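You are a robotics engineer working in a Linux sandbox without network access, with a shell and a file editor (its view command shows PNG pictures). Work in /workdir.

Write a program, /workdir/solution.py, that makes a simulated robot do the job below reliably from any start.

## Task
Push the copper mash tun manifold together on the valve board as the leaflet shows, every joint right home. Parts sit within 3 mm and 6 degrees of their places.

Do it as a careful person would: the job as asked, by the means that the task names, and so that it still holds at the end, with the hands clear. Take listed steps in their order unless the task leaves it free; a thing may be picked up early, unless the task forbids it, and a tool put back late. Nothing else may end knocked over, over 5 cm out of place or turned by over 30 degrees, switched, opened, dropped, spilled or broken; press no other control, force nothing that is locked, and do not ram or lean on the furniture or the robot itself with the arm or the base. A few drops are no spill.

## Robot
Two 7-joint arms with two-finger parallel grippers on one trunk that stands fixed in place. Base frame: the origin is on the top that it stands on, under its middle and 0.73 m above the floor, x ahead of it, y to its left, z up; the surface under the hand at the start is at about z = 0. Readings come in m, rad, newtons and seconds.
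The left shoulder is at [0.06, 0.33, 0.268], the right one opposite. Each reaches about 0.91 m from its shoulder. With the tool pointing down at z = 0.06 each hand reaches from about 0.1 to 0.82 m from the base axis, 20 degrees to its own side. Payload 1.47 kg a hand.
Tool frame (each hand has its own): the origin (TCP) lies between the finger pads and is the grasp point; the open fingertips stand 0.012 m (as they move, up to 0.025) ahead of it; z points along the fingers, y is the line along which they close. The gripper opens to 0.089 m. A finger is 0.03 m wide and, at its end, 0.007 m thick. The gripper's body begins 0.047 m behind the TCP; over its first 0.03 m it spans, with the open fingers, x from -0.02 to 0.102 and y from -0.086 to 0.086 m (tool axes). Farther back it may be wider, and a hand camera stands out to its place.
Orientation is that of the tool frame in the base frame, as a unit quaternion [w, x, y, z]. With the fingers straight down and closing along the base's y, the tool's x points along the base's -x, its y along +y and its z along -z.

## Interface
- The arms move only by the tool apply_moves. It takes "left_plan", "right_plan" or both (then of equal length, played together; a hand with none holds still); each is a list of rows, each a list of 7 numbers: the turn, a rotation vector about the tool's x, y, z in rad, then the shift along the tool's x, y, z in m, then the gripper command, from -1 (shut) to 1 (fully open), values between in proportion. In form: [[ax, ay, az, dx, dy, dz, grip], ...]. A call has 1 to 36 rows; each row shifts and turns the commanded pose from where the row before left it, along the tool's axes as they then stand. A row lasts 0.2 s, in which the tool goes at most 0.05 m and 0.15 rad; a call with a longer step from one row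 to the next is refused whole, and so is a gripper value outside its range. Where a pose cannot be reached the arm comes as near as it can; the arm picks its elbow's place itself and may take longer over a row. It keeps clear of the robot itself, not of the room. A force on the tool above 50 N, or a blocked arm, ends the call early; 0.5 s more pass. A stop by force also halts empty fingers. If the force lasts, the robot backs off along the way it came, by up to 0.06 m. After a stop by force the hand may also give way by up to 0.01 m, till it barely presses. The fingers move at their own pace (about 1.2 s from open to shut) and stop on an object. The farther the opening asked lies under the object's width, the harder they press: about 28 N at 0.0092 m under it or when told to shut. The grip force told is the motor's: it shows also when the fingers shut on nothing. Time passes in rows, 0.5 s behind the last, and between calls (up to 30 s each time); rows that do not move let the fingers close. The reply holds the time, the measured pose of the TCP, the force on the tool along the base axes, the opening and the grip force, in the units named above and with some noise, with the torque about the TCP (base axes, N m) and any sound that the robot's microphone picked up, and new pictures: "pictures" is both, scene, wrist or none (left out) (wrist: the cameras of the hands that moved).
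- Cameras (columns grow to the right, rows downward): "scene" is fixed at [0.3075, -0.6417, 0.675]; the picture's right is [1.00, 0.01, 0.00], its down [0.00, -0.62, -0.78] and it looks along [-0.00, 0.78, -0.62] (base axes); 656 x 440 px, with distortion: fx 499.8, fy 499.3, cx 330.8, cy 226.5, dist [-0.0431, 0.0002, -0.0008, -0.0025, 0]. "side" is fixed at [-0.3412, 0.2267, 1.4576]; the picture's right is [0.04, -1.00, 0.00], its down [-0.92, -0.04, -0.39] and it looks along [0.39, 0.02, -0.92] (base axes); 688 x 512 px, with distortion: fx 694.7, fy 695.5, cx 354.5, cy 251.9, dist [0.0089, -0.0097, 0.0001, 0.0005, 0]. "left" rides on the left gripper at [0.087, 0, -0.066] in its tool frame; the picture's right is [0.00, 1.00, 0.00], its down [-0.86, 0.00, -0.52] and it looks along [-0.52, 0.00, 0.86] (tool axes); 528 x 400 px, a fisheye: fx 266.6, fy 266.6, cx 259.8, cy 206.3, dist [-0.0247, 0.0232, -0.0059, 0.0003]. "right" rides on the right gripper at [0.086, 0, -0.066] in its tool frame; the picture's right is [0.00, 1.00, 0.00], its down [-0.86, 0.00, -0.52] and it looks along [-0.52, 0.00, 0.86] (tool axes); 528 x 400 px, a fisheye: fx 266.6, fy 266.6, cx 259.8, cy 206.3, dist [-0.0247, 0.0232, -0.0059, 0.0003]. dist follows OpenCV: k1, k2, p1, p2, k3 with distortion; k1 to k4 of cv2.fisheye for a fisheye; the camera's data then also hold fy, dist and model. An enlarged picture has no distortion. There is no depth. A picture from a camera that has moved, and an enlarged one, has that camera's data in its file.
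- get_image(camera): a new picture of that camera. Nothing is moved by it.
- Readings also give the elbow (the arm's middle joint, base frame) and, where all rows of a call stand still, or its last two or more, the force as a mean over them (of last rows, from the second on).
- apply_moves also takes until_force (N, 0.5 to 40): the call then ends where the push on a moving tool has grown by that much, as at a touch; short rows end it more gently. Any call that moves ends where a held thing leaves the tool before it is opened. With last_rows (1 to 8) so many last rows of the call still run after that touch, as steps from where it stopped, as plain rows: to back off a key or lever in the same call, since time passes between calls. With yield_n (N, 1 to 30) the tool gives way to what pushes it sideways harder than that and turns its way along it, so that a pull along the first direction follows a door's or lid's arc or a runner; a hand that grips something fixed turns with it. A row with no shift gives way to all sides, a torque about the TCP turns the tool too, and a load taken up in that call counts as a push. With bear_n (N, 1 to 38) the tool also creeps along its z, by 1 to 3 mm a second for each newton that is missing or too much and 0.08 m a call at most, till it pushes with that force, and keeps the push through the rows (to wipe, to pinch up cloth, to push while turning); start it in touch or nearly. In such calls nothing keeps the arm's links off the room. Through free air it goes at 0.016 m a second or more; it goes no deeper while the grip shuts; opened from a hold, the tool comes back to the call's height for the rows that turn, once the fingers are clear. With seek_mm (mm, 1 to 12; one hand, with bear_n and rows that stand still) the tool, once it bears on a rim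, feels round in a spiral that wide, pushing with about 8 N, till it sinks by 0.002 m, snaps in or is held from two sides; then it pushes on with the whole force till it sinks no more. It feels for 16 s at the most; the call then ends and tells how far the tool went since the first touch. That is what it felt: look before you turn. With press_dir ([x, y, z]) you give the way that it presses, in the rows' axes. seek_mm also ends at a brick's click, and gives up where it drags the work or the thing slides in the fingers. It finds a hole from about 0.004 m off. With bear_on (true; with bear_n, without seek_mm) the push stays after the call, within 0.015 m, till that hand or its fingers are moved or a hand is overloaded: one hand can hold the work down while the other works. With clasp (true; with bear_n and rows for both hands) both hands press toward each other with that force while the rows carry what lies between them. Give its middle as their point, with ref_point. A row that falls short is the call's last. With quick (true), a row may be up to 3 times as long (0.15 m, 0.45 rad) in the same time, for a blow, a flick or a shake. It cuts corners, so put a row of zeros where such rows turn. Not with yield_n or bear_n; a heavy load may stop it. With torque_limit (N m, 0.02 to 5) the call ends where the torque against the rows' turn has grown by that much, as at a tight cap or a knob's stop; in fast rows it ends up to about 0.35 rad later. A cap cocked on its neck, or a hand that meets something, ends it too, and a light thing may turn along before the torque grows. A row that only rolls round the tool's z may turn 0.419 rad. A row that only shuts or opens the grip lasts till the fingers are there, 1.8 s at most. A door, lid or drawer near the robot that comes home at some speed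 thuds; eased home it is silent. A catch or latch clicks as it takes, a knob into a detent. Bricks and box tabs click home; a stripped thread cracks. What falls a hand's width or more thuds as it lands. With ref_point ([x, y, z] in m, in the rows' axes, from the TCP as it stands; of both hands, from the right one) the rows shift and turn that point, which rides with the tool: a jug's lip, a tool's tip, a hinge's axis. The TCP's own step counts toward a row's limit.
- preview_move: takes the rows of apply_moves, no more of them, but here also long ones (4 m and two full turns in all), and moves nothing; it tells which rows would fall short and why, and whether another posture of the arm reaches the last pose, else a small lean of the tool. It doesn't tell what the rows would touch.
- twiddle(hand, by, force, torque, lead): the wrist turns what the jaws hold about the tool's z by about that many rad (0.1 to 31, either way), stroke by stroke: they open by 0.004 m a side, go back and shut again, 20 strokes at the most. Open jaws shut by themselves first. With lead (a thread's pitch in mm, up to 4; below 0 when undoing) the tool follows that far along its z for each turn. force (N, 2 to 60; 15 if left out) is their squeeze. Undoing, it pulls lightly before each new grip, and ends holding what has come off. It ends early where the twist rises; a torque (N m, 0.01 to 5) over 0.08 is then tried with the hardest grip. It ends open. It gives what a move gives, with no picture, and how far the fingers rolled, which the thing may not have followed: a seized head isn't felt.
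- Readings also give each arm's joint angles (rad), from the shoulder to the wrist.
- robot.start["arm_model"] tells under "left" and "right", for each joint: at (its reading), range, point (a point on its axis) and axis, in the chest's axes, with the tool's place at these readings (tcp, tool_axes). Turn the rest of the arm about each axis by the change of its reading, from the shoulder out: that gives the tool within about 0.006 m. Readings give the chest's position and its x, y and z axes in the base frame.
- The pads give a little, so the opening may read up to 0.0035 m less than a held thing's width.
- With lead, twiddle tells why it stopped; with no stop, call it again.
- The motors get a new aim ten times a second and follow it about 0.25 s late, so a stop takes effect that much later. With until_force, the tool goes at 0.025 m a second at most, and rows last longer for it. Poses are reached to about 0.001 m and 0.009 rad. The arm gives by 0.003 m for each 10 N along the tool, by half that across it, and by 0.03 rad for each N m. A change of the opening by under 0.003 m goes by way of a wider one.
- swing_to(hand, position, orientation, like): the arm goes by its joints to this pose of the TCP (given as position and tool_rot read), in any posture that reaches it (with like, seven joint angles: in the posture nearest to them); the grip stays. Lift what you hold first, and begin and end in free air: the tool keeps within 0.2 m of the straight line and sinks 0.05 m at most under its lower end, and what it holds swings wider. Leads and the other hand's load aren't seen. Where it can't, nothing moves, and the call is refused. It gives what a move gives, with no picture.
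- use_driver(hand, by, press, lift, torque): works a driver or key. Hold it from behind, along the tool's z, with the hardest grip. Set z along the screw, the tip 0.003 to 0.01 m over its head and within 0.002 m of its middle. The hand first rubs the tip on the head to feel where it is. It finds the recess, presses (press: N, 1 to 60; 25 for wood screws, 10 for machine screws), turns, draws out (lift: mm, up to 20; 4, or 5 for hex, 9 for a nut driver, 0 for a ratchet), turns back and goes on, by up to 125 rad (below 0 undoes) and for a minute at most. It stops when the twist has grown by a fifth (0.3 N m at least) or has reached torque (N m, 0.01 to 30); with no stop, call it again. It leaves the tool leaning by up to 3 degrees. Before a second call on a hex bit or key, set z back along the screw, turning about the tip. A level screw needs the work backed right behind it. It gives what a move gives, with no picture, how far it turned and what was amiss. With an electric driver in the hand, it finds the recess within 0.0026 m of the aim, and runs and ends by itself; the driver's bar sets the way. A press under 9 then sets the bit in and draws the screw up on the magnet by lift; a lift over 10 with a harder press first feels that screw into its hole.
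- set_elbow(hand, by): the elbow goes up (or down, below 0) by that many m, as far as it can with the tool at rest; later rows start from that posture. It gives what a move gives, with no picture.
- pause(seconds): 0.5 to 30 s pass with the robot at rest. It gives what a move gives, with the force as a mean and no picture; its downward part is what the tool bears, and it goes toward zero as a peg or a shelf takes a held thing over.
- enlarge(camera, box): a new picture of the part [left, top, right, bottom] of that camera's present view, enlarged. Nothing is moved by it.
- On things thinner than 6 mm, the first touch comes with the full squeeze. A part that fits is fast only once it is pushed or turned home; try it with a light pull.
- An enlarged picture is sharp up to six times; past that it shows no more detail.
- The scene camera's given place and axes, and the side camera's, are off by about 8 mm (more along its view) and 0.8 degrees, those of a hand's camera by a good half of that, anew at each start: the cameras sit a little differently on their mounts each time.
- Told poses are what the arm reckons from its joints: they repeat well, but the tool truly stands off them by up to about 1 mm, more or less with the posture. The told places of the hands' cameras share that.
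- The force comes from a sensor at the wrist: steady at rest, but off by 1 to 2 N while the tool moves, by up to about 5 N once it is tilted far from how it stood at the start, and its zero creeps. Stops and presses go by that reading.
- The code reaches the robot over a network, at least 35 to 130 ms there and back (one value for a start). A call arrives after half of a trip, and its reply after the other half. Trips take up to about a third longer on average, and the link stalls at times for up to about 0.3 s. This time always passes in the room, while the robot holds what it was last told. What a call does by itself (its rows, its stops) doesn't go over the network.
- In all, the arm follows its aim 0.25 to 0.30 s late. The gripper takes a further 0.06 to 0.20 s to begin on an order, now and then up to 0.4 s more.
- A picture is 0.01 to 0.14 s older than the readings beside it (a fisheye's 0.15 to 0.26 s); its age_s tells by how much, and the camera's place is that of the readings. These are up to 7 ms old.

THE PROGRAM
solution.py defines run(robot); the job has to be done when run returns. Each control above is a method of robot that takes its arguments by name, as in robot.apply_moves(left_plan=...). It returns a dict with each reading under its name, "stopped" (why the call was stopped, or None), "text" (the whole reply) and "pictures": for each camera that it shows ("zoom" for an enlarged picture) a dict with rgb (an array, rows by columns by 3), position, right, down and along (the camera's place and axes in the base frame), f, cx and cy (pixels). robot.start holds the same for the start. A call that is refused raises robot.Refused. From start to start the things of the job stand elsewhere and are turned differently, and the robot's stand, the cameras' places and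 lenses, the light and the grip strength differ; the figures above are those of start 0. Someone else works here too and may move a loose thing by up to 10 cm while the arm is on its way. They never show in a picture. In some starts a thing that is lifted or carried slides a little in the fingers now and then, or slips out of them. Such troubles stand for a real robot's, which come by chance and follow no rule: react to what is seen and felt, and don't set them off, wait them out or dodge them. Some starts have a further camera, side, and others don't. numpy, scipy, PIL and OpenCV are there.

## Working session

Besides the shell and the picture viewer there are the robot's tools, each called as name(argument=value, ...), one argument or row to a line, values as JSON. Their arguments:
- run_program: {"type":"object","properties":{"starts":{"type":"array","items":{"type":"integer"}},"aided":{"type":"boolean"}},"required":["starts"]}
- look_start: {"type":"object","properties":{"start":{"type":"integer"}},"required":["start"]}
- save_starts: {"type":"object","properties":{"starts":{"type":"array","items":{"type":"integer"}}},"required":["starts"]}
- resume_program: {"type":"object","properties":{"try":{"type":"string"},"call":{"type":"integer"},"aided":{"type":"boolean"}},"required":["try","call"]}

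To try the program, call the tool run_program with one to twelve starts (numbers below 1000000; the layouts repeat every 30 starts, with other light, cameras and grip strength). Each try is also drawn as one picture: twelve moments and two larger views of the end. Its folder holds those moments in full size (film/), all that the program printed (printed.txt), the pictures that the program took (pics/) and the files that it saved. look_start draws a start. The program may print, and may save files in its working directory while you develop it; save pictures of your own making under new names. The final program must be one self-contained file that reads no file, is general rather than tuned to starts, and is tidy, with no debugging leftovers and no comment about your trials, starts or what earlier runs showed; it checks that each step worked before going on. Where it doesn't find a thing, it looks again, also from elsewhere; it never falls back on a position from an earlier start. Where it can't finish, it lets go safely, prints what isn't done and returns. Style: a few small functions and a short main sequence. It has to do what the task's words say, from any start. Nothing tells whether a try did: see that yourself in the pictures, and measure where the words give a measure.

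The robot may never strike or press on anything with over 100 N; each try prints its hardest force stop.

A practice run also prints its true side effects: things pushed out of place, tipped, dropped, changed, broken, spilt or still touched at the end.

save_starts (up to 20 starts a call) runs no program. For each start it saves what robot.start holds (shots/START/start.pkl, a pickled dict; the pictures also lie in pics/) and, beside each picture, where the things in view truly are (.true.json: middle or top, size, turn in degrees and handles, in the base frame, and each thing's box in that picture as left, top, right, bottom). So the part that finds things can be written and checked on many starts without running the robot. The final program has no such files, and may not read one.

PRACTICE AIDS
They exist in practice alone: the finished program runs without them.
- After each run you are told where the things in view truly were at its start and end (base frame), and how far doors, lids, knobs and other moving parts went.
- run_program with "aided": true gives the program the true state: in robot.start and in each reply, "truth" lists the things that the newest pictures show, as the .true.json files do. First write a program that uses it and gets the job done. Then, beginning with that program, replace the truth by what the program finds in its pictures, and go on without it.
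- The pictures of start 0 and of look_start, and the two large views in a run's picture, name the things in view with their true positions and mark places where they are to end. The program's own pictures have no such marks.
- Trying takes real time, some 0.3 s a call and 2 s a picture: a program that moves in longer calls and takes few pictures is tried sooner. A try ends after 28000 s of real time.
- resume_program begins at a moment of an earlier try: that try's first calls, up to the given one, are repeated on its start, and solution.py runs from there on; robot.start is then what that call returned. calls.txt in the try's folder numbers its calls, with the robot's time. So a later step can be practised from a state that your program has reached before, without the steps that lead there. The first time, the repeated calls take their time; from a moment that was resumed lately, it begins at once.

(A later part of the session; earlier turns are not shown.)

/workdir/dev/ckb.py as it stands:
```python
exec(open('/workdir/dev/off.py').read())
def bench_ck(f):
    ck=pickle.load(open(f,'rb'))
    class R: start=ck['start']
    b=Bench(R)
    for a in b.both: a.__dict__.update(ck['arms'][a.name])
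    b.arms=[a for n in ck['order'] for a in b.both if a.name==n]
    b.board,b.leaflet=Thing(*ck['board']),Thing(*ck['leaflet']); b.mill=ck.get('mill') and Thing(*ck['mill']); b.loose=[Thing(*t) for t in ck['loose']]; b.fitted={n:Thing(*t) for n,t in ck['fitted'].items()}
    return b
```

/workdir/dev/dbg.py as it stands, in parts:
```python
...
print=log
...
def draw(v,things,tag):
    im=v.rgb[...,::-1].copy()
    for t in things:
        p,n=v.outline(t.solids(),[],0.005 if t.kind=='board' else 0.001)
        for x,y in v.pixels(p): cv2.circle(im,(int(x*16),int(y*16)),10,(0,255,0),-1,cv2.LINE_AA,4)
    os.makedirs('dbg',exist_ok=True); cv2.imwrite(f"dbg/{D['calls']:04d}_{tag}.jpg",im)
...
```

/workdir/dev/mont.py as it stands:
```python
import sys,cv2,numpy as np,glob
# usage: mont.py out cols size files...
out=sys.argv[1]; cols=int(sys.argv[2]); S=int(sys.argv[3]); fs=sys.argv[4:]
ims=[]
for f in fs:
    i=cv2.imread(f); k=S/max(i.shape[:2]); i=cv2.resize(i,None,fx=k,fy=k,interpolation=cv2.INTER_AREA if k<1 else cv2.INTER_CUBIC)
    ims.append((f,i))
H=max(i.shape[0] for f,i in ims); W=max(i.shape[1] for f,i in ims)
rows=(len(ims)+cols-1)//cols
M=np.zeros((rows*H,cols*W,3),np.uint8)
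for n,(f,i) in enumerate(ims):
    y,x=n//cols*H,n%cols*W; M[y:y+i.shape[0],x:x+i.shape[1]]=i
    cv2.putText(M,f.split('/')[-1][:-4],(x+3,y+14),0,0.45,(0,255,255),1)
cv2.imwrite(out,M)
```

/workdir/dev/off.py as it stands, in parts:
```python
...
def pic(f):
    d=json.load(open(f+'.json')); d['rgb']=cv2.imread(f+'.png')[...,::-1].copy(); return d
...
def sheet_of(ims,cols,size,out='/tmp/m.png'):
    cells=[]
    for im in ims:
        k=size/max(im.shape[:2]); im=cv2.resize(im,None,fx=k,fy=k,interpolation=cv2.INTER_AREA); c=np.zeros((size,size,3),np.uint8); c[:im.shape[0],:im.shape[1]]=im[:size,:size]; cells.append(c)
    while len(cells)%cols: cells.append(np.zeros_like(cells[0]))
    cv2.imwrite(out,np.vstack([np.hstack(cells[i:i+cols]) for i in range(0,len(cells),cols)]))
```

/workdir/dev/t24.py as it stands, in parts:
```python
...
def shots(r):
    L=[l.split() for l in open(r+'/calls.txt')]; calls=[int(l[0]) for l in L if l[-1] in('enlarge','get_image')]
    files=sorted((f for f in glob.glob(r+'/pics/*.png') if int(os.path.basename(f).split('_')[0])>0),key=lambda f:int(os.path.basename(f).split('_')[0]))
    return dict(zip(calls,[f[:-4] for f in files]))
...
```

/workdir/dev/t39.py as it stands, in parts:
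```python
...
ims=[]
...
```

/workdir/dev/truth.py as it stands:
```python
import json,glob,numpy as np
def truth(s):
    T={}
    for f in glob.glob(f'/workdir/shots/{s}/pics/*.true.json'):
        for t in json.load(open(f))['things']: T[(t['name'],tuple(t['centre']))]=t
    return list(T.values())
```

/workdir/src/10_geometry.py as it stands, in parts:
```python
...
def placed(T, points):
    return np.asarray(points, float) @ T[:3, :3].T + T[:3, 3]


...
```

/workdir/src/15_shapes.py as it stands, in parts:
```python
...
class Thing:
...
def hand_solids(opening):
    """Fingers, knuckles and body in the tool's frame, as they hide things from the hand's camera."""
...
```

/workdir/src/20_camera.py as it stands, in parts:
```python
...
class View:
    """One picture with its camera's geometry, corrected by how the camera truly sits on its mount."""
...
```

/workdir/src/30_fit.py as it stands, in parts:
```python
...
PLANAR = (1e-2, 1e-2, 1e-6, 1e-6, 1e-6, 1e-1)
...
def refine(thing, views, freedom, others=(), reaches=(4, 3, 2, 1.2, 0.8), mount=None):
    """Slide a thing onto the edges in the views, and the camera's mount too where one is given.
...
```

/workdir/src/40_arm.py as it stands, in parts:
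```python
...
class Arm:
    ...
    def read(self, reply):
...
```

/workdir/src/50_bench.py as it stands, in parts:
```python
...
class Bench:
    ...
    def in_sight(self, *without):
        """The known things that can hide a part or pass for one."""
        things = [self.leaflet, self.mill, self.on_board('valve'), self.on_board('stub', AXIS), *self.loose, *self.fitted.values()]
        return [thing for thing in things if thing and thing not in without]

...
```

```bash
cd /workdir && awk -F'[][ ]' '$2>=140 && $2<=560' runs/035_start34/log.txt | cut -c1-200 | head -170
```

```text
[146 221s]   carried 0.0s 
[149 223s]   confirmed True tee 128/149 0.0s | copper tee err [-0.6 -0.8  0.6] dyaw 0.2 ttilt 0
[149 223s]   confirmed True stub 38/40 0.1s 
[152 231s]     creep miss [-1.   0.  -0.1] F [-1.8  0.4 -2.4]
[153 234s]     creep miss [ 0.1  0.8 -0.5] F [-2.3  2.7 -2. ]
[154 235s]     creep miss [ 0.4  0.7 -0.5] F [-2.5  4.6 -1. ]
[155 236s]     creep miss [ 0.6  0.7 -0.5] F [-0.1  3.5 -3.7]
[161 241s]   confirmed True tee 222/238 0.3s | copper tee err [-0.7 -0.  -0.4] dyaw -0.4 ttilt 0
[161 241s]   measured 0 [ 0.  -0.3] fault 0.3 left
[161 241s] JOINED 0 left 1 0.96 0:[0. -0.3]T[-0.4 -0. ]
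[167 248s]   recognise2 1.4s short pipe [ 0.4682 -0.1894  0.0213] yaw 173 tilt 4.2 q 0.88 | short pipe err [-0.8 -1.4  1.3] dyaw -179.2 ttilt 11
[167 248s]   plan 1.3s right cost 0.87 w 0.022 z [-0. -0. -1.] lay z [-0.   -0.07 -1.  ]
[173 260s]   confirmed True short pipe 116/158 0.0s | short pipe err [ 0.8 -0.9  1.3] dyaw -179.4 ttilt 11
[183 276s]   carried 0.1s 
[184 278s]   stop: stopped in row 9 (right hand): FORCE
[186 281s] FETCHED short pipe [-0.036   0.0615  0.0126]
[193 290s]   recognise2 1.2s short pipe [0.3622 0.062  0.0272] yaw 89 tilt 2.2 q 0.87 | short pipe err [-0.8 -1.  -0.8] dyaw 178.7 ttilt 11
[200 297s]   confirmed True short pipe 140/158 0.0s | short pipe err [-1.  -0.   0.5] dyaw 179.8 ttilt 11
[210 309s]   carried 0.0s 
[213 311s]   confirmed True short pipe 59/76 0.0s | short pipe err [-0.8  0.1  0.5] dyaw -179.8 ttilt 12
[213 311s]   confirmed True tee 196/232 0.1s | copper tee err [-0.7 -0.5 -0.4] dyaw -0.6 ttilt 0
[216 320s]     creep miss [ 0.4  0.1 -0.1] F [-1.   0.9 -2.4]
[217 322s]     creep miss [ 0.5 -0.3 -0.1] F [-0.3  0.2 -0.5]
[218 323s]     creep miss [-0.5  0.2 -0. ] F [ 0.1 -1.9 -2.5]
[219 324s]     creep miss [-0.1  0.2 -0. ] F [-1.  -1.2 -2.6]
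[225 328s]   confirmed True tee 170/187 0.5s | copper tee err [-0.7 -0.3 -0.4] dyaw 0.1 ttilt 0
[225 328s]   measured 0 [16.9 -0.1] fault 16.9 left
[229 331s]   confirmed True short pipe 85/102 0.3s | short pipe err [-0.4 -0.3  1.2] dyaw 179.7 ttilt 12
[229 331s]   measured 1 [10.2  0.4] fault 10.2 left
[229 331s] JOINED 1 left 1 1.11 0:[16.9 -0.1]T[0.6 0.1] 1:[10.2 0.4]T[-0.8 0.7]
[233 334s]   confirmed True tee 169/181 0.4s | copper tee err [-0.9 -0.4 -0.4] dyaw 0.1 ttilt 0
[233 334s]   measured 0 [16.9 -0.2] fault 16.9 left
[240 340s]   confirmed True tee 187/203 0.0s | copper tee err [-0.5 -0.8 -0.4] dyaw -0.1 ttilt 0
[245 350s]     creep miss [ 0.7 -0.8  0.3] F [-0.2 -0.3 -0.3]
[246 351s]     creep miss [-0.1  0.3 -0.2] F [-0.3 -0.1 -0.1]
[252 357s]   confirmed True tee 196/217 0.4s | copper tee err [-0.3  0.1 -0.4] dyaw -0.2 ttilt 0
[252 357s]   measured 0 [2.  0.2] fault 2.0 left
[252 357s] ADJUSTED 0 fault 2.0 0:[2. 0.2]T[-16.2  1. ] 1:[10.2 0.4]T[-17.8  0.6]
[256 359s]   confirmed True short pipe 83/102 0.3s | short pipe err [-0.3  0.2  0.6] dyaw 179.4 ttilt 12
[256 359s]   measured 1 [-5.4 -0.3] fault 7.4 left
[263 365s]   confirmed True tee 209/223 0.0s | copper tee err [-0.3 -0.2 -0.4] dyaw -0.6 ttilt 0
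[268 372s]     creep miss [0.2 0.3 0. ] F [-0.2  0.5  0.1]
[274 378s]   confirmed True tee 196/215 0.4s | copper tee err [-0.4 -0.1 -0.4] dyaw 0.5 ttilt 0
[274 378s]   measured 0 [2.8 0.2] fault 2.8 left
[274 378s] ADJUSTED 1 fault 8.3 0:[2.8 0.2]T[-15.4  1. ] 1:[-5.4 -0.3]T[-16.9  0.6]
[278 380s]   confirmed True short pipe 81/102 0.3s | short pipe err [-0.8 -0.3  0.4] dyaw -178.8 ttilt 12
[278 380s]   measured 1 [-4.5  0.3] fault 7.3 left
[285 390s]   confirmed True tee 174/197 0.0s | copper tee err [-1.  -0.3 -0.4] dyaw 0.1 ttilt 0
[290 397s]     creep miss [ 0.2  0.4 -0.1] F [-0.8 -1.3  0.1]
[291 398s]     creep miss [ 0.2  0.4 -0.1] F [-0.2 -0.6 -0.3]
[292 399s]     creep miss [ 0.1 -0.4 -0.1] F [ 0.2  0.5 -0.1]
[298 404s]   confirmed True tee 182/209 0.4s | copper tee err [-0.5 -0.4 -0.4] dyaw -0.6 ttilt 0
[298 404s]   measured 0 [ 0.7 -0.7] fault 1.0 left
[298 404s] ADJUSTED 1 fault 5.1 0:[0.7 -0.7]T[-14.3 -0.1] 1:[-4.5 0.3]T[-15.9 -0.4]
[302 406s]   confirmed True short pipe 81/88 0.2s | short pipe err [-1.  -2.   0.6] dyaw 179.4 ttilt 12
[302 406s]   measured 1 [ 1.1 -0.4] fault 1.1 left
[308 412s]   recognise2 1.3s tee [ 0.1166 -0.1663  0.0131] yaw 8 tilt 0.6 q 0.91 | copper tee err [-1.7  0.3 -0.9] dyaw -0.6 ttilt 0
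[308 412s]   plan 1.2s left cost 0.60 w 0.044 z [-0.29 -0.04 -0.96] lay z [-0.   -0.28 -0.96]
[313 421s]   confirmed True tee 253/275 0.0s | copper tee err [-1.7  0.  -0.9] dyaw -0.7 ttilt 0
[319 430s]   stop: stopped in row 4 (left hand): FORCE
[322 435s] With 2 parts fitted: the part does not come up with the hand.
[327 440s]   recognise1 1.0s tee [ 0.1204 -0.1672  0.0095] yaw 7 tilt 2.6 q 0.91 | copper tee err [-3.7 -0.5 -4.8] dyaw 0.2 ttilt 0
[328 440s]   recognise1 0.9s short pipe [ 0.1898 -0.1374  0.0127] yaw -129 tilt 4.8 q 0.94 | short pipe err [-0.2 -1.4  1.7] dyaw -1.2 ttilt 0
[335 449s]   recognise2 1.4s tee [ 0.4403 -0.3565  0.022 ] yaw 139 tilt 1.2 q 0.91 | copper tee err [-0.5 -0.  -1.2] dyaw -0.4 ttilt 0
[335 449s]   plan 0.9s right cost 0.67 w 0.044 z [ 0.01  0.01 -1.  ] lay z [ 0.    0.01 -1.  ]
[340 458s]   confirmed True tee 244/265 0.0s | copper tee err [-0.7  0.3 -1.2] dyaw -0.5 ttilt 0
[350 472s]   carried 0.1s posture differs [0.85 0.2  0.   2.34 0.01 0.6  2.42] [ 0.43  0.22  0.42  2.34 -0.15  0.6   2.53]
[351 475s]   stop: stopped in row 10 (right hand): FORCE
[353 477s] FETCHED tee [-0.0742  0.0614  0.0128]
[360 487s]   recognise2 1.6s tee [0.3617 0.0049 0.0301] yaw 90 tilt 1.1 q 0.90 | copper tee err [-1.  -1.1 -1. ] dyaw 0.1 ttilt 0
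[367 496s]   confirmed True tee 228/259 0.0s | copper tee err [-1.  -0.7 -0.2] dyaw 0.1 ttilt 0
[377 507s]   carried 0.0s 
[380 509s]   confirmed True tee 126/148 0.0s | copper tee err [-0.8 -0.5  0.6] dyaw -0.2 ttilt 0
[380 509s]   confirmed True short pipe 88/94 0.1s | short pipe err [-0.9 -1.1  0.4] dyaw -179.9 ttilt 12
[383 517s]     creep miss [-0.2 -0.  -0.4] F [-0.9 -0.5 -0.2]
[384 520s]     creep miss [-0.  -0.4 -0.3] F [-0.9 -0.1  0.1]
[385 521s]     creep miss [-0.1 -0.4 -0.4] F [-0.4 -0.6 -0.2]
[386 522s]     creep miss [-0.   1.4 -0.2] F [-0.6  0.2 -1.7]
[392 526s]   confirmed True tee 195/212 0.4s | copper tee err [-0.8 -0.3 -0.4] dyaw -0.3 ttilt 0
[392 526s]   measured 0 [ 2.8 -0.4] fault 2.9 left
[396 529s]   confirmed True tee 212/236 0.5s | copper tee err [-0.8  0.1 -0.4] dyaw 0.0 ttilt 0
[396 529s]   measured 2 [ 1.  -0.2] fault 1.9 left
[396 529s] JOINED 2 left 1 0.96 0:[2.8 -0.4]T[-13.5 -0. ] 2:[1. -0.2]T[-14.4 -0.3]
[402 536s]   recognise2 1.2s short pipe [ 0.1892 -0.137   0.0103] yaw -128 tilt 1.7 q 0.87 | short pipe err [-0.8 -1.  -0.7] dyaw 0.1 ttilt 0
[402 536s]   plan 1.8s left cost 0.34 w 0.022 z [ 0. -0. -1.] lay z [ 0.    0.03 -1.  ]
[407 545s]   confirmed True short pipe 140/158 0.0s | short pipe err [-1.2 -1.2 -0.7] dyaw 0.2 ttilt 0
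[417 561s]   carried 0.1s 
[418 564s]   stop: stopped in row 11 (left hand): FORCE
[420 567s] FETCHED short pipe [-0.1129  0.0617  0.0102]
[425 570s]   recognise2 1.3s short pipe [ 0.3639 -0.0295  0.0278] yaw 90 tilt 0.8 q 0.92 | short pipe err [-0.1 -0.5 -0.2] dyaw 0.2 ttilt 9
[432 580s]   confirmed True short pipe 139/158 0.0s | short pipe err [-0.1 -0.1  0.5] dyaw 0.1 ttilt 9
[442 593s]   carried 0.0s 
[445 595s]   confirmed True short pipe 65/77 0.0s | short pipe err [-0.6 -0.7  0.8] dyaw -0.2 ttilt 10
[445 595s]   confirmed True tee 224/254 0.2s | copper tee err [-0.9 -0.3 -0.4] dyaw 0.1 ttilt 0
[448 604s]     creep miss [ 0.1 -0.  -0.2] F [-0.5 -0.4  0.6]
[449 606s]     creep miss [ 0.4  0.5 -0.3] F [-1.  -0.1  0.8]
[450 607s]     creep miss [ 0.3  0.4 -0.1] F [-0.4 -0.4  0.6]
[451 608s]     creep miss [-0.9 -0.2 -0.2] F [-0.4 -0.3  0.2]
[457 613s]   confirmed True tee 187/216 0.4s | copper tee err [-0.2 -0.5 -0.4] dyaw 0.6 ttilt 0
[457 613s]   measured 2 [1.2 0.1] fault 1.6 left
[461 615s]   confirmed True short pipe 75/85 0.3s | short pipe err [-0.  -0.2  0.9] dyaw -0.3 ttilt 12
[461 615s]   measured 3 [1.8 0.7] fault 1.9 left
[461 615s] JOINED 3 left 1 1.11 0:[2.8 -0.4]T[-13.5 -0. ] 2:[1.2 0.1]T[-13.5  0.7] 3:[1.8 0.7]T[-15.8  1.3]
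[467 624s]   recognise2 1.4s tee [ 0.1224 -0.1669  0.0123] yaw 6 tilt 1.1 q 0.91 | copper tee err [-1.6 -0.2 -1.6] dyaw -0.5 ttilt 0
[467 624s]   plan 1.0s left cost 0.64 w 0.044 z [-0.3  -0.02 -0.96] lay z [-0.   -0.28 -0.96]
[472 633s]   confirmed True tee 236/274 0.0s | copper tee err [-1.3 -0.3 -1.6] dyaw -0.1 ttilt 0
[482 647s]   carried 0.1s 
[483 650s]   stop: stopped in row 11 (left hand): FORCE
[485 653s] FETCHED tee [-0.1499  0.0618  0.0125]
[491 658s]   recognise2 1.4s tee [ 0.3626 -0.0671  0.0293] yaw 90 tilt 0.6 q 0.93 | copper tee err [-0.1 -0.1 -1.7] dyaw -0.2 ttilt 0
[498 668s]   confirmed True tee 230/259 0.0s | copper tee err [-0.  -0.3 -0.2] dyaw -0.3 ttilt 0
[508 680s]   carried 0.0s 
[511 682s]   confirmed True tee 125/145 0.0s | copper tee err [-0.4 -0.6  0.1] dyaw -0.3 ttilt 0
[511 682s]   confirmed True short pipe 73/83 0.1s | short pipe err [-0.2 -0.5  0.9] dyaw -2.4 ttilt 12
[514 690s]     creep miss [-0.5 -0.1 -0.2] F [-0.9 -0.3  0.7]
[515 692s]     creep miss [ 0.5  0.3 -0.5] F [-0.9 -0.4  0.3]
[516 693s]     creep miss [ 0.   0.4 -0.5] F [-0.3 -0.8  0.4]
[517 693s]     creep miss [-0.8 -0.3 -0.7] F [-0.5  0.2 -1.4]
[523 698s]   confirmed True tee 189/212 0.5s | copper tee err [-0.1 -0.8 -0.4] dyaw 0.3 ttilt 0
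[523 698s]   measured 2 [5.5 0.9] fault 5.6 left
[527 701s]   confirmed True tee 210/236 0.4s | copper tee err [-0.2 -0.1 -0.4] dyaw -0.3 ttilt 0
[527 701s]   measured 4 [1.6 1. ] fault 3.9 left
[527 701s] JOINED 4 left 1 0.96 0:[2.8 -0.4]T[-10.6 -0. ] 2:[5.5 0.9]T[-9.6 1.8] 4:[1.6 1. ]T[-19.4  1.6]
[531 704s]   confirmed True tee 184/212 0.5s | copper tee err [-0.1 -0.5 -0.4] dyaw 0.1 ttilt 0
[531 704s]   measured 2 [5.1 0.9] fault 5.2 left
[538 712s]   confirmed True tee 208/218 0.0s | copper tee err [-0.8 -0.3 -0.4] dyaw -0.2 ttilt 0
[543 719s]     creep miss [-0.2  0.1 -0.1] F [-0.5  0.   0.2]
[549 725s]   confirmed True tee 166/209 0.5s | copper tee err [-0.9 -0.3 -0.4] dyaw -0.0 ttilt 0
[549 725s]   measured 0 [1.5 0.3] fault 1.5 left
[549 725s] ADJUSTED 2 fault 5.2 0:[1.5 0.3]T[-15.6  0.9] 2:[5.1 0.9]T[-14.6  1.8] 4:[1.6 1. ]T[-19.6  1.8]
[553 729s]   confirmed True tee 177/217 0.4s | copper tee err [-0.3 -1.1 -0.4] dyaw -0.6 ttilt 0
[553 729s]   measured 2 [1.3 1. ] fault 1.7 left
[560 738s]   recognise2 6.2s short pipe [ 0.2916 -0.4037  0.0161] yaw -78 tilt 20.0 q 0.93 | short pipe err [-0.4 -0.7  0.1] dyaw -3.7 ttilt 20
[560 738s]   plan 18.4s right cost 1.15 w 0.022 z [-0. -0. -1.] lay z [ 0.    0.34 -0.94]
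```

```bash
cd /workdir && ls runs/035_start36/pics | grep -E "^(57|58|91|94)" | tr '\n' ' '; sed -n '578,590p' runs/035_start36/calls.txt | cut -c1-260; ls runs/035_start34/pics | grep -E "^(19|20|21|22|23)[0-9]_.*png" | tr '\n' ' '; cat dev/t36.py; cat dev/off.py
```

```text
581_zoom.json 581_zoom.png 584_zoom.json 584_zoom.png 587_right.json 587_right.png 913_right.json 913_right.png 914_zoom.json 914_zoom.png 917_right.json 917_right.png 918_zoom.json 918_zoom.png 940_zoom.json 940_zoom.png 941_zoom.json 941_zoom.png 944_zoom.json 944_zoom.png 947_zoom.json 947_zoom.png 578 780.7 s preview_move
579 784.0 s apply_moves
580 785.1 s pause
581 785.2 s enlarge
582 786.4 s apply_moves
583 787.6 s apply_moves
584 789.6 s apply_moves
585 791.0 s apply_moves
586 792.2 s apply_moves
587 793.5 s apply_moves
588 796.0 s swing_to
589 797.1 s pause
590 797.2 s get_image
192_zoom.png 195_zoom.png 202_zoom.png 220_zoom.png 224_zoom.png 227_left.png 231_zoom.png exec(open('/workdir/dev/t24.py').read().split("if __name__")[0])
exec(open('/workdir/dev/ckb.py').read().split('\n',1)[1])
from multiprocessing import Pool
def one(r):
    S=shots(r); cks=sorted(int(f.split('/')[-1][:-4]) for f in glob.glob(r+'/ck/*.pkl')); rows=[]; ref=None; B_={}
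    for c in sorted(S):
        if c<=cks[0] or 'zoom' in S[c] or 'scene' in S[c]: continue
        k=max(k for k in cks if k<c)
        if k not in B_: B_[k]=bench_ck(f'{r}/ck/{k}.pkl')
        b=B_[k]; arm=b.both['right' in S[c]]
        p=pic(S[c]); v=View(p,arm.mount); now=v.told@inv(arm.lens); v=View(p,arm.mount,[placed(now,s) for s in hand_solids(0.04)])
        if v.eye[2]>0.3: continue
        if ref is None: ref=b.board.T
        B=Thing('board',ref@flat(0.002,0.002)); g,n=refine(B,[v],PLANAR,b.in_sight(),(8,6,4,3,2,1.5,1.2))[0]
        d=inv(ref)@B.T; near=np.clip(placed(inv(ref),now[:3,3]),(-0.225,0,0),(0,0.159,0))
        rows.append([c,'right' in S[c],b.above_board(v.eye),g,n,*((placed(d,near)-near)[:2]*1e3),np.degrees(heading_of(d)),np.degrees(heading_of(inv(ref)@now)),*placed(inv(ref),v.eye)[:2]])
    return np.array(rows)
if __name__=='__main__':
    R=Pool(8).map(one,sys.argv[1:]); pickle.dump(dict(zip(sys.argv[1:],R)),open('/tmp/t36.pkl','wb'))
    for r,A in zip(sys.argv[1:],R):
        for h in (0,1):
          for ins in (1,0):
            a=A[(A[:,1]==h)&(A[:,2]==ins)]
            if len(a): print(r[-7:],'LR'[h],'inside' if ins else 'outside',len(a),'min share',(a[:,3]/a[:,4]).min().round(2),'min seen',a[:,4].min().round(2),'median',np.median(a[:,5:8],0).round(2),'sd',a[:,5:8].std(0).round(2),'range',a[:,5:7].min(0).round(1),a[:,5:7].max(0).round(1))
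import glob,pickle,sys,os,time
for f in sorted(glob.glob('/workdir/src/[0-9]*.py')): exec(compile(open(f).read(),f,'exec'))
np.set_printoptions(precision=4,suppress=True,linewidth=170)
def load(s): return pickle.load(open(sorted(glob.glob(f'/workdir/runs/01[78]_start{s}/S.pkl'))[-1],'rb'))
sys.path.insert(0,'/workdir/dev')
from truth import truth
def view(d,m): 
    T=d['now'] if 'now' in d else pose(d['p'],d['R'])
    return View(d['pic'],m,[placed(T,s) for s in hand_solids(d['gap'])])
def boardT(s):
    b=[t for t in truth(s) if t['name']=='valve board'][0]; y=np.radians(b['yaw']+180); T=flat(*b['centre'][:2],BOARD_TOP,y)
    return T@flat(0.0546,-0.0796)
def calib(s,S,h,tags=('first','cal','survey')):
    m=np.zeros(6); V=[view(d,m) for d in S if d['hand']==h and d['tag'] in tags]
    b=Thing('board',boardT(s)); q=refine(b,V,PLANAR,reaches=(12,10,8,6,4,3,2,2,1.5,1.5),mount=m)
    return m,b,V,q
import json
def pic(f):
    d=json.load(open(f+'.json')); d['rgb']=cv2.imread(f+'.png')[...,::-1].copy(); return d
def draw(v,things,k=1,others=()):
    im=cv2.resize(v.rgb[...,::-1].copy(),None,fx=k,fy=k,interpolation=cv2.INTER_CUBIC)
    for t in things:
        p,n=v.outline(t.solids(),[],0.005 if t.kind=='board' else 0.0007)
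        for x,y in (v.pixels(p)+0.5)*k-0.5: cv2.circle(im,(int(x*16),int(y*16)),12,(0,255,0),-1,cv2.LINE_AA,4)
    return im
def sheet_of(ims,cols,size,out='/tmp/m.png'):
    cells=[]
    for im in ims:
        k=size/max(im.shape[:2]); im=cv2.resize(im,None,fx=k,fy=k,interpolation=cv2.INTER_AREA); c=np.zeros((size,size,3),np.uint8); c[:im.shape[0],:im.shape[1]]=im[:size,:size]; cells.append(c)
    while len(cells)%cols: cells.append(np.zeros_like(cells[0]))
    cv2.imwrite(out,np.vstack([np.hstack(cells[i:i+cols]) for i in range(0,len(cells),cols)]))
```

```bash
cd /workdir && cat dev/t24.py | head -30; cat dev/ckb.py; cat dev/pic.py
```

```text
exec(open('/workdir/dev/off.py').read())
import re
def shots(r):
    L=[l.split() for l in open(r+'/calls.txt')]; calls=[int(l[0]) for l in L if l[-1] in('enlarge','get_image')]
    files=sorted((f for f in glob.glob(r+'/pics/*.png') if int(os.path.basename(f).split('_')[0])>0),key=lambda f:int(os.path.basename(f).split('_')[0]))
    return dict(zip(calls,[f[:-4] for f in files]))
def first_ck(r): return pickle.load(open(sorted(glob.glob(r+'/ck/*.pkl'),key=lambda f:int(f.split('/')[-1][:-4]))[0],'rb'))
def ratio(cap,v):
    facing=unit(v.eye-cap.place)@cap.T[:3,0]
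    end=placed(cap.T,grid([np.sign(facing)*0.0108],(-0.004,0,0.004),(-0.004,0,0.004)))
    body=v.brightness[v.cover(cap.solids())>0]
    return facing,np.median(v.sample(v.brightness,end[None]))/np.percentile(body,85)
if __name__=='__main__':
  for r in sys.argv[1:]:
    S=shots(r); ck=first_ck(r); seen=set(); out=[]
    for l in open(r+'/log.txt'):
        m=re.match(r'\[(\d+) .*recognise2 .*s stop end \[(.*?)\] yaw (\S+) tilt (\S+) q .* err \[(.*?)\] dyaw (\S+)',l)
        if not m or abs(float(m[6]))>5: continue
        c=int(m[1]); p=np.array(m[2].split(),float)-np.array(m[5].split(),float)/1e3
        if tuple(p.round(2))+(m[3][:-1],) in seen: continue
        seen.add(tuple(p.round(2))+(m[3][:-1],))
        ks=sorted(S); i=int(np.argmin(abs(np.array(ks)-c))); s=''
        for k in ks[i-1:i+3]:
            if 'zoom' not in S[k]: continue
            v=View(pic(S[k]),ck['arms']['left']['mount']); cap=Thing('stop end',flat(*p,np.radians(float(m[3]))))
            if not confirmed(cap,v,[]): continue
            f,q=ratio(cap,v); a=refine(Thing(cap.kind,cap.T),[v],PLANAR)[0]; b=refine(Thing(cap.kind,cap.T@flat(yaw=np.pi)),[v],PLANAR)[0]
            s+=f' | f {f:5.2f} ratio {q:.2f} fit {a[0]/a[1]:.2f} rev {b[0]/b[1]:.2f}'
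        print(c,s)
exec(open('/workdir/dev/off.py').read())
def bench_ck(f):
    ck=pickle.load(open(f,'rb'))
    class R: start=ck['start']
    b=Bench(R)
    for a in b.both: a.__dict__.update(ck['arms'][a.name])
    b.arms=[a for n in ck['order'] for a in b.both if a.name==n]
    b.board,b.leaflet=Thing(*ck['board']),Thing(*ck['leaflet']); b.mill=ck.get('mill') and Thing(*ck['mill']); b.loose=[Thing(*t) for t in ck['loose']]; b.fitted={n:Thing(*t) for n,t in ck['fitted'].items()}
    return b
# usage: pic.py rundir call... -> picture files taken by those calls
import sys,glob,os
d=sys.argv[1]; L=[l.split() for l in open(d+'/calls.txt')]
shots=[int(l[0]) for l in L if l[-1] in('enlarge','get_image')]
files=sorted((f for f in glob.glob(d+'/pics/*.png') if int(os.path.basename(f).split('_')[0])>0),key=lambda f:int(os.path.basename(f).split('_')[0]))
assert len(shots)==len(files),(len(shots),len(files))
print(*[files[min(range(len(shots)),key=lambda i:abs(shots[i]-int(c)))] for c in sys.argv[2:]])
```

```bash
cd /workdir && python3 dev/mont.py /tmp/m.jpg 4 400 $(python3 dev/pic.py runs/035_start36 581 917 940 591) $(python3 dev/pic.py runs/035_start34 197 213 224 225); sed -n '195,226p' runs/035_start34/calls.txt | tr '\n' ';'
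```

```text
195 294.3 s pause;196 294.3 s get_image;197 294.4 s preview_move;198 296.0 s apply_moves;199 297.1 s pause;200 297.1 s enlarge;201 298.4 s apply_moves;202 299.6 s apply_moves;203 301.6 s apply_moves;204 303.0 s apply_moves;205 304.2 s apply_moves;206 305.6 s apply_moves;207 305.7 s preview_move;208 306.5 s apply_moves;209 307.7 s apply_moves;210 309.2 s apply_moves;211 310.1 s apply_moves;212 311.1 s pause;213 311.2 s enlarge;214 313.2 s apply_moves;215 314.2 s apply_moves;216 319.8 s apply_moves;217 322.0 s apply_moves;218 322.8 s apply_moves;219 323.6 s apply_moves;220 325.2 s apply_moves;221 326.4 s apply_moves;222 327.4 s swing_to;223 328.4 s pause;224 328.4 s get_image;225 328.5 s enlarge;226 330.0 s swing_to;
```

View /tmp/m.jpg

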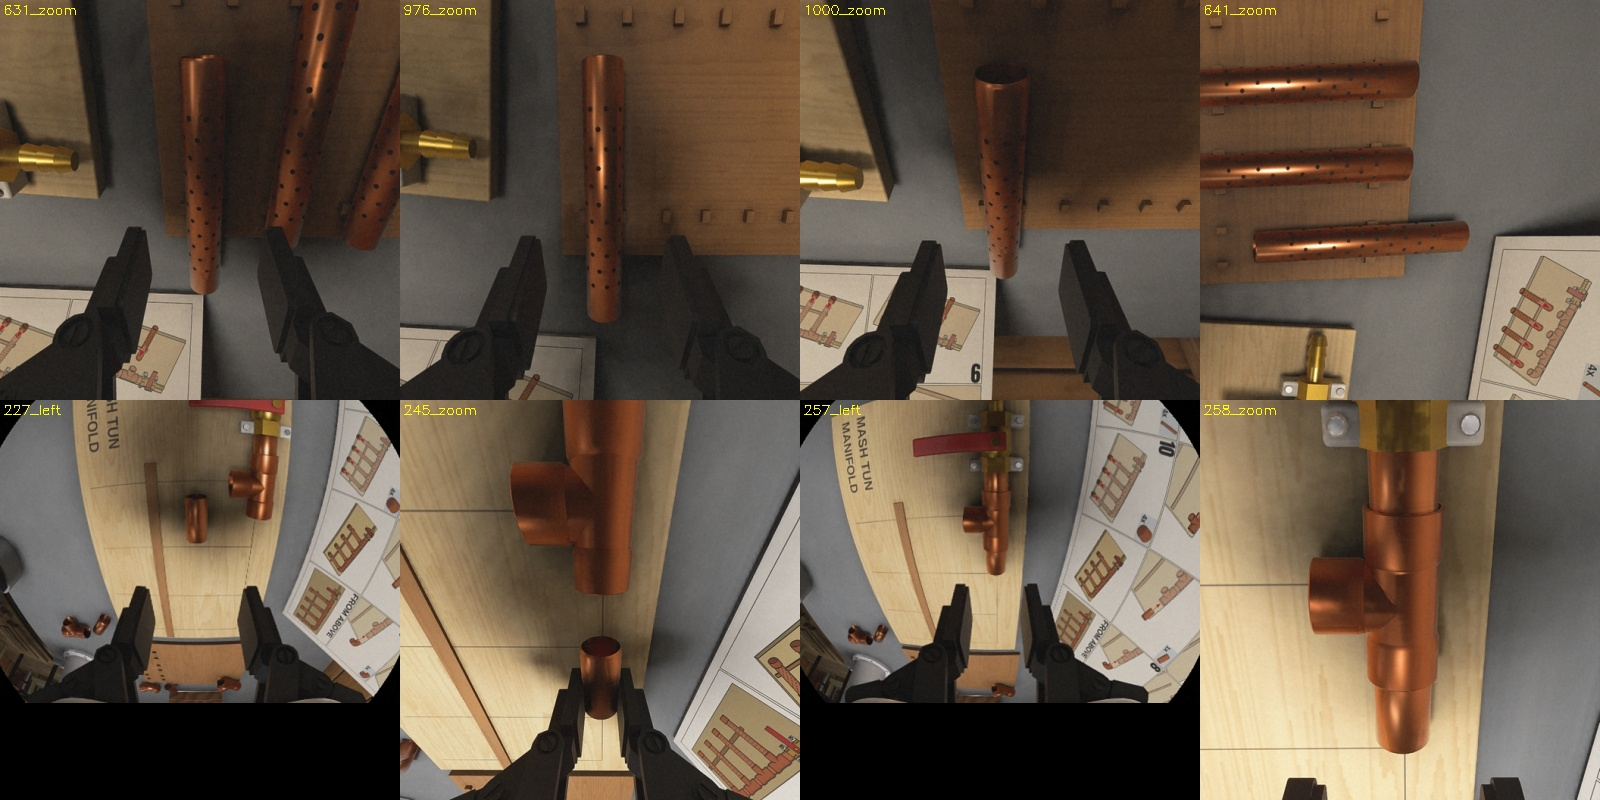

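```bash
cd /workdir && cat > dev/t41.py <<'E'
exec(open('/workdir/dev/t24.py').read().split("if __name__")[0])
exec(open('/workdir/dev/ckb.py').read().split('\n',1)[1])
r='runs/035_start34'; S=shots(r); b=bench_ck(r+'/ck/186.pkl'); arm=b.both[0]; ims=[]
for c in (196,224,228,232,236,251,273,297):
    if c not in S or 'zoom' in S[c]: print('no',c); continue
    p=pic(S[c]); v=View(p,arm.mount); now=v.told@inv(arm.lens); v=View(p,arm.mount,[placed(now,s) for s in hand_solids(0.032)])
    B=Thing('board',b.board.T); out=[]
    for reach in (8,6,4,3,2,1.5,1.2):
        g,n=refine(B,[v],PLANAR,b.in_sight(),(reach,))[0]; out.append((inv(b.board.T)@B.T)[0,3]*1e3)
    print(c,np.round(out,1),g,n,placed(inv(b.board.T),v.eye))
    ims.append(draw(v,[B],2))
sheet_of(ims[:4],2,800)
E
python3 dev/t41.py
```

```text
196 [-10.7 -10.9 -10.9 -11.  -11.  -11.  -11. ] 0.6072387177708198 0.66 [0.0364 0.0617 0.1983]
224 [-0.1 -0.2 -0.2 -0.2 -0.2 -0.2 -0.2] 0.530828984094824 0.535 [0.0726 0.     0.1989]
228 [0.4 0.6 0.7 0.7 0.7 0.7 0.7] 0.5720367026355018 0.58 [ 0.0327 -0.0003  0.1988]
232 [-0.1 -0.1 -0.1 -0.1 -0.1 -0.1 -0.1] 0.5317347532927259 0.535 [ 0.079  -0.0003  0.1989]
236 [0.2 0.2 0.2 0.2 0.2 0.2 0.2] 0.9156203411850561 0.935 [ 0.0001 -0.0042  0.2184]
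251 [-0.  -0.  -0.  -0.  -0.1 -0.1 -0.1] 0.5082661856081817 0.51 [0.0566 0.0005 0.199 ]
273 [0. 0. 0. 0. 0. 0. 0.] 0.5069659065735471 0.51 [0.0583 0.0004 0.1993]
297 [0.9 0.9 0.9 0.9 0.9 0.9 0.9] 0.5859810967178685 0.595 [-0.0254  0.0859  0.1994]
```

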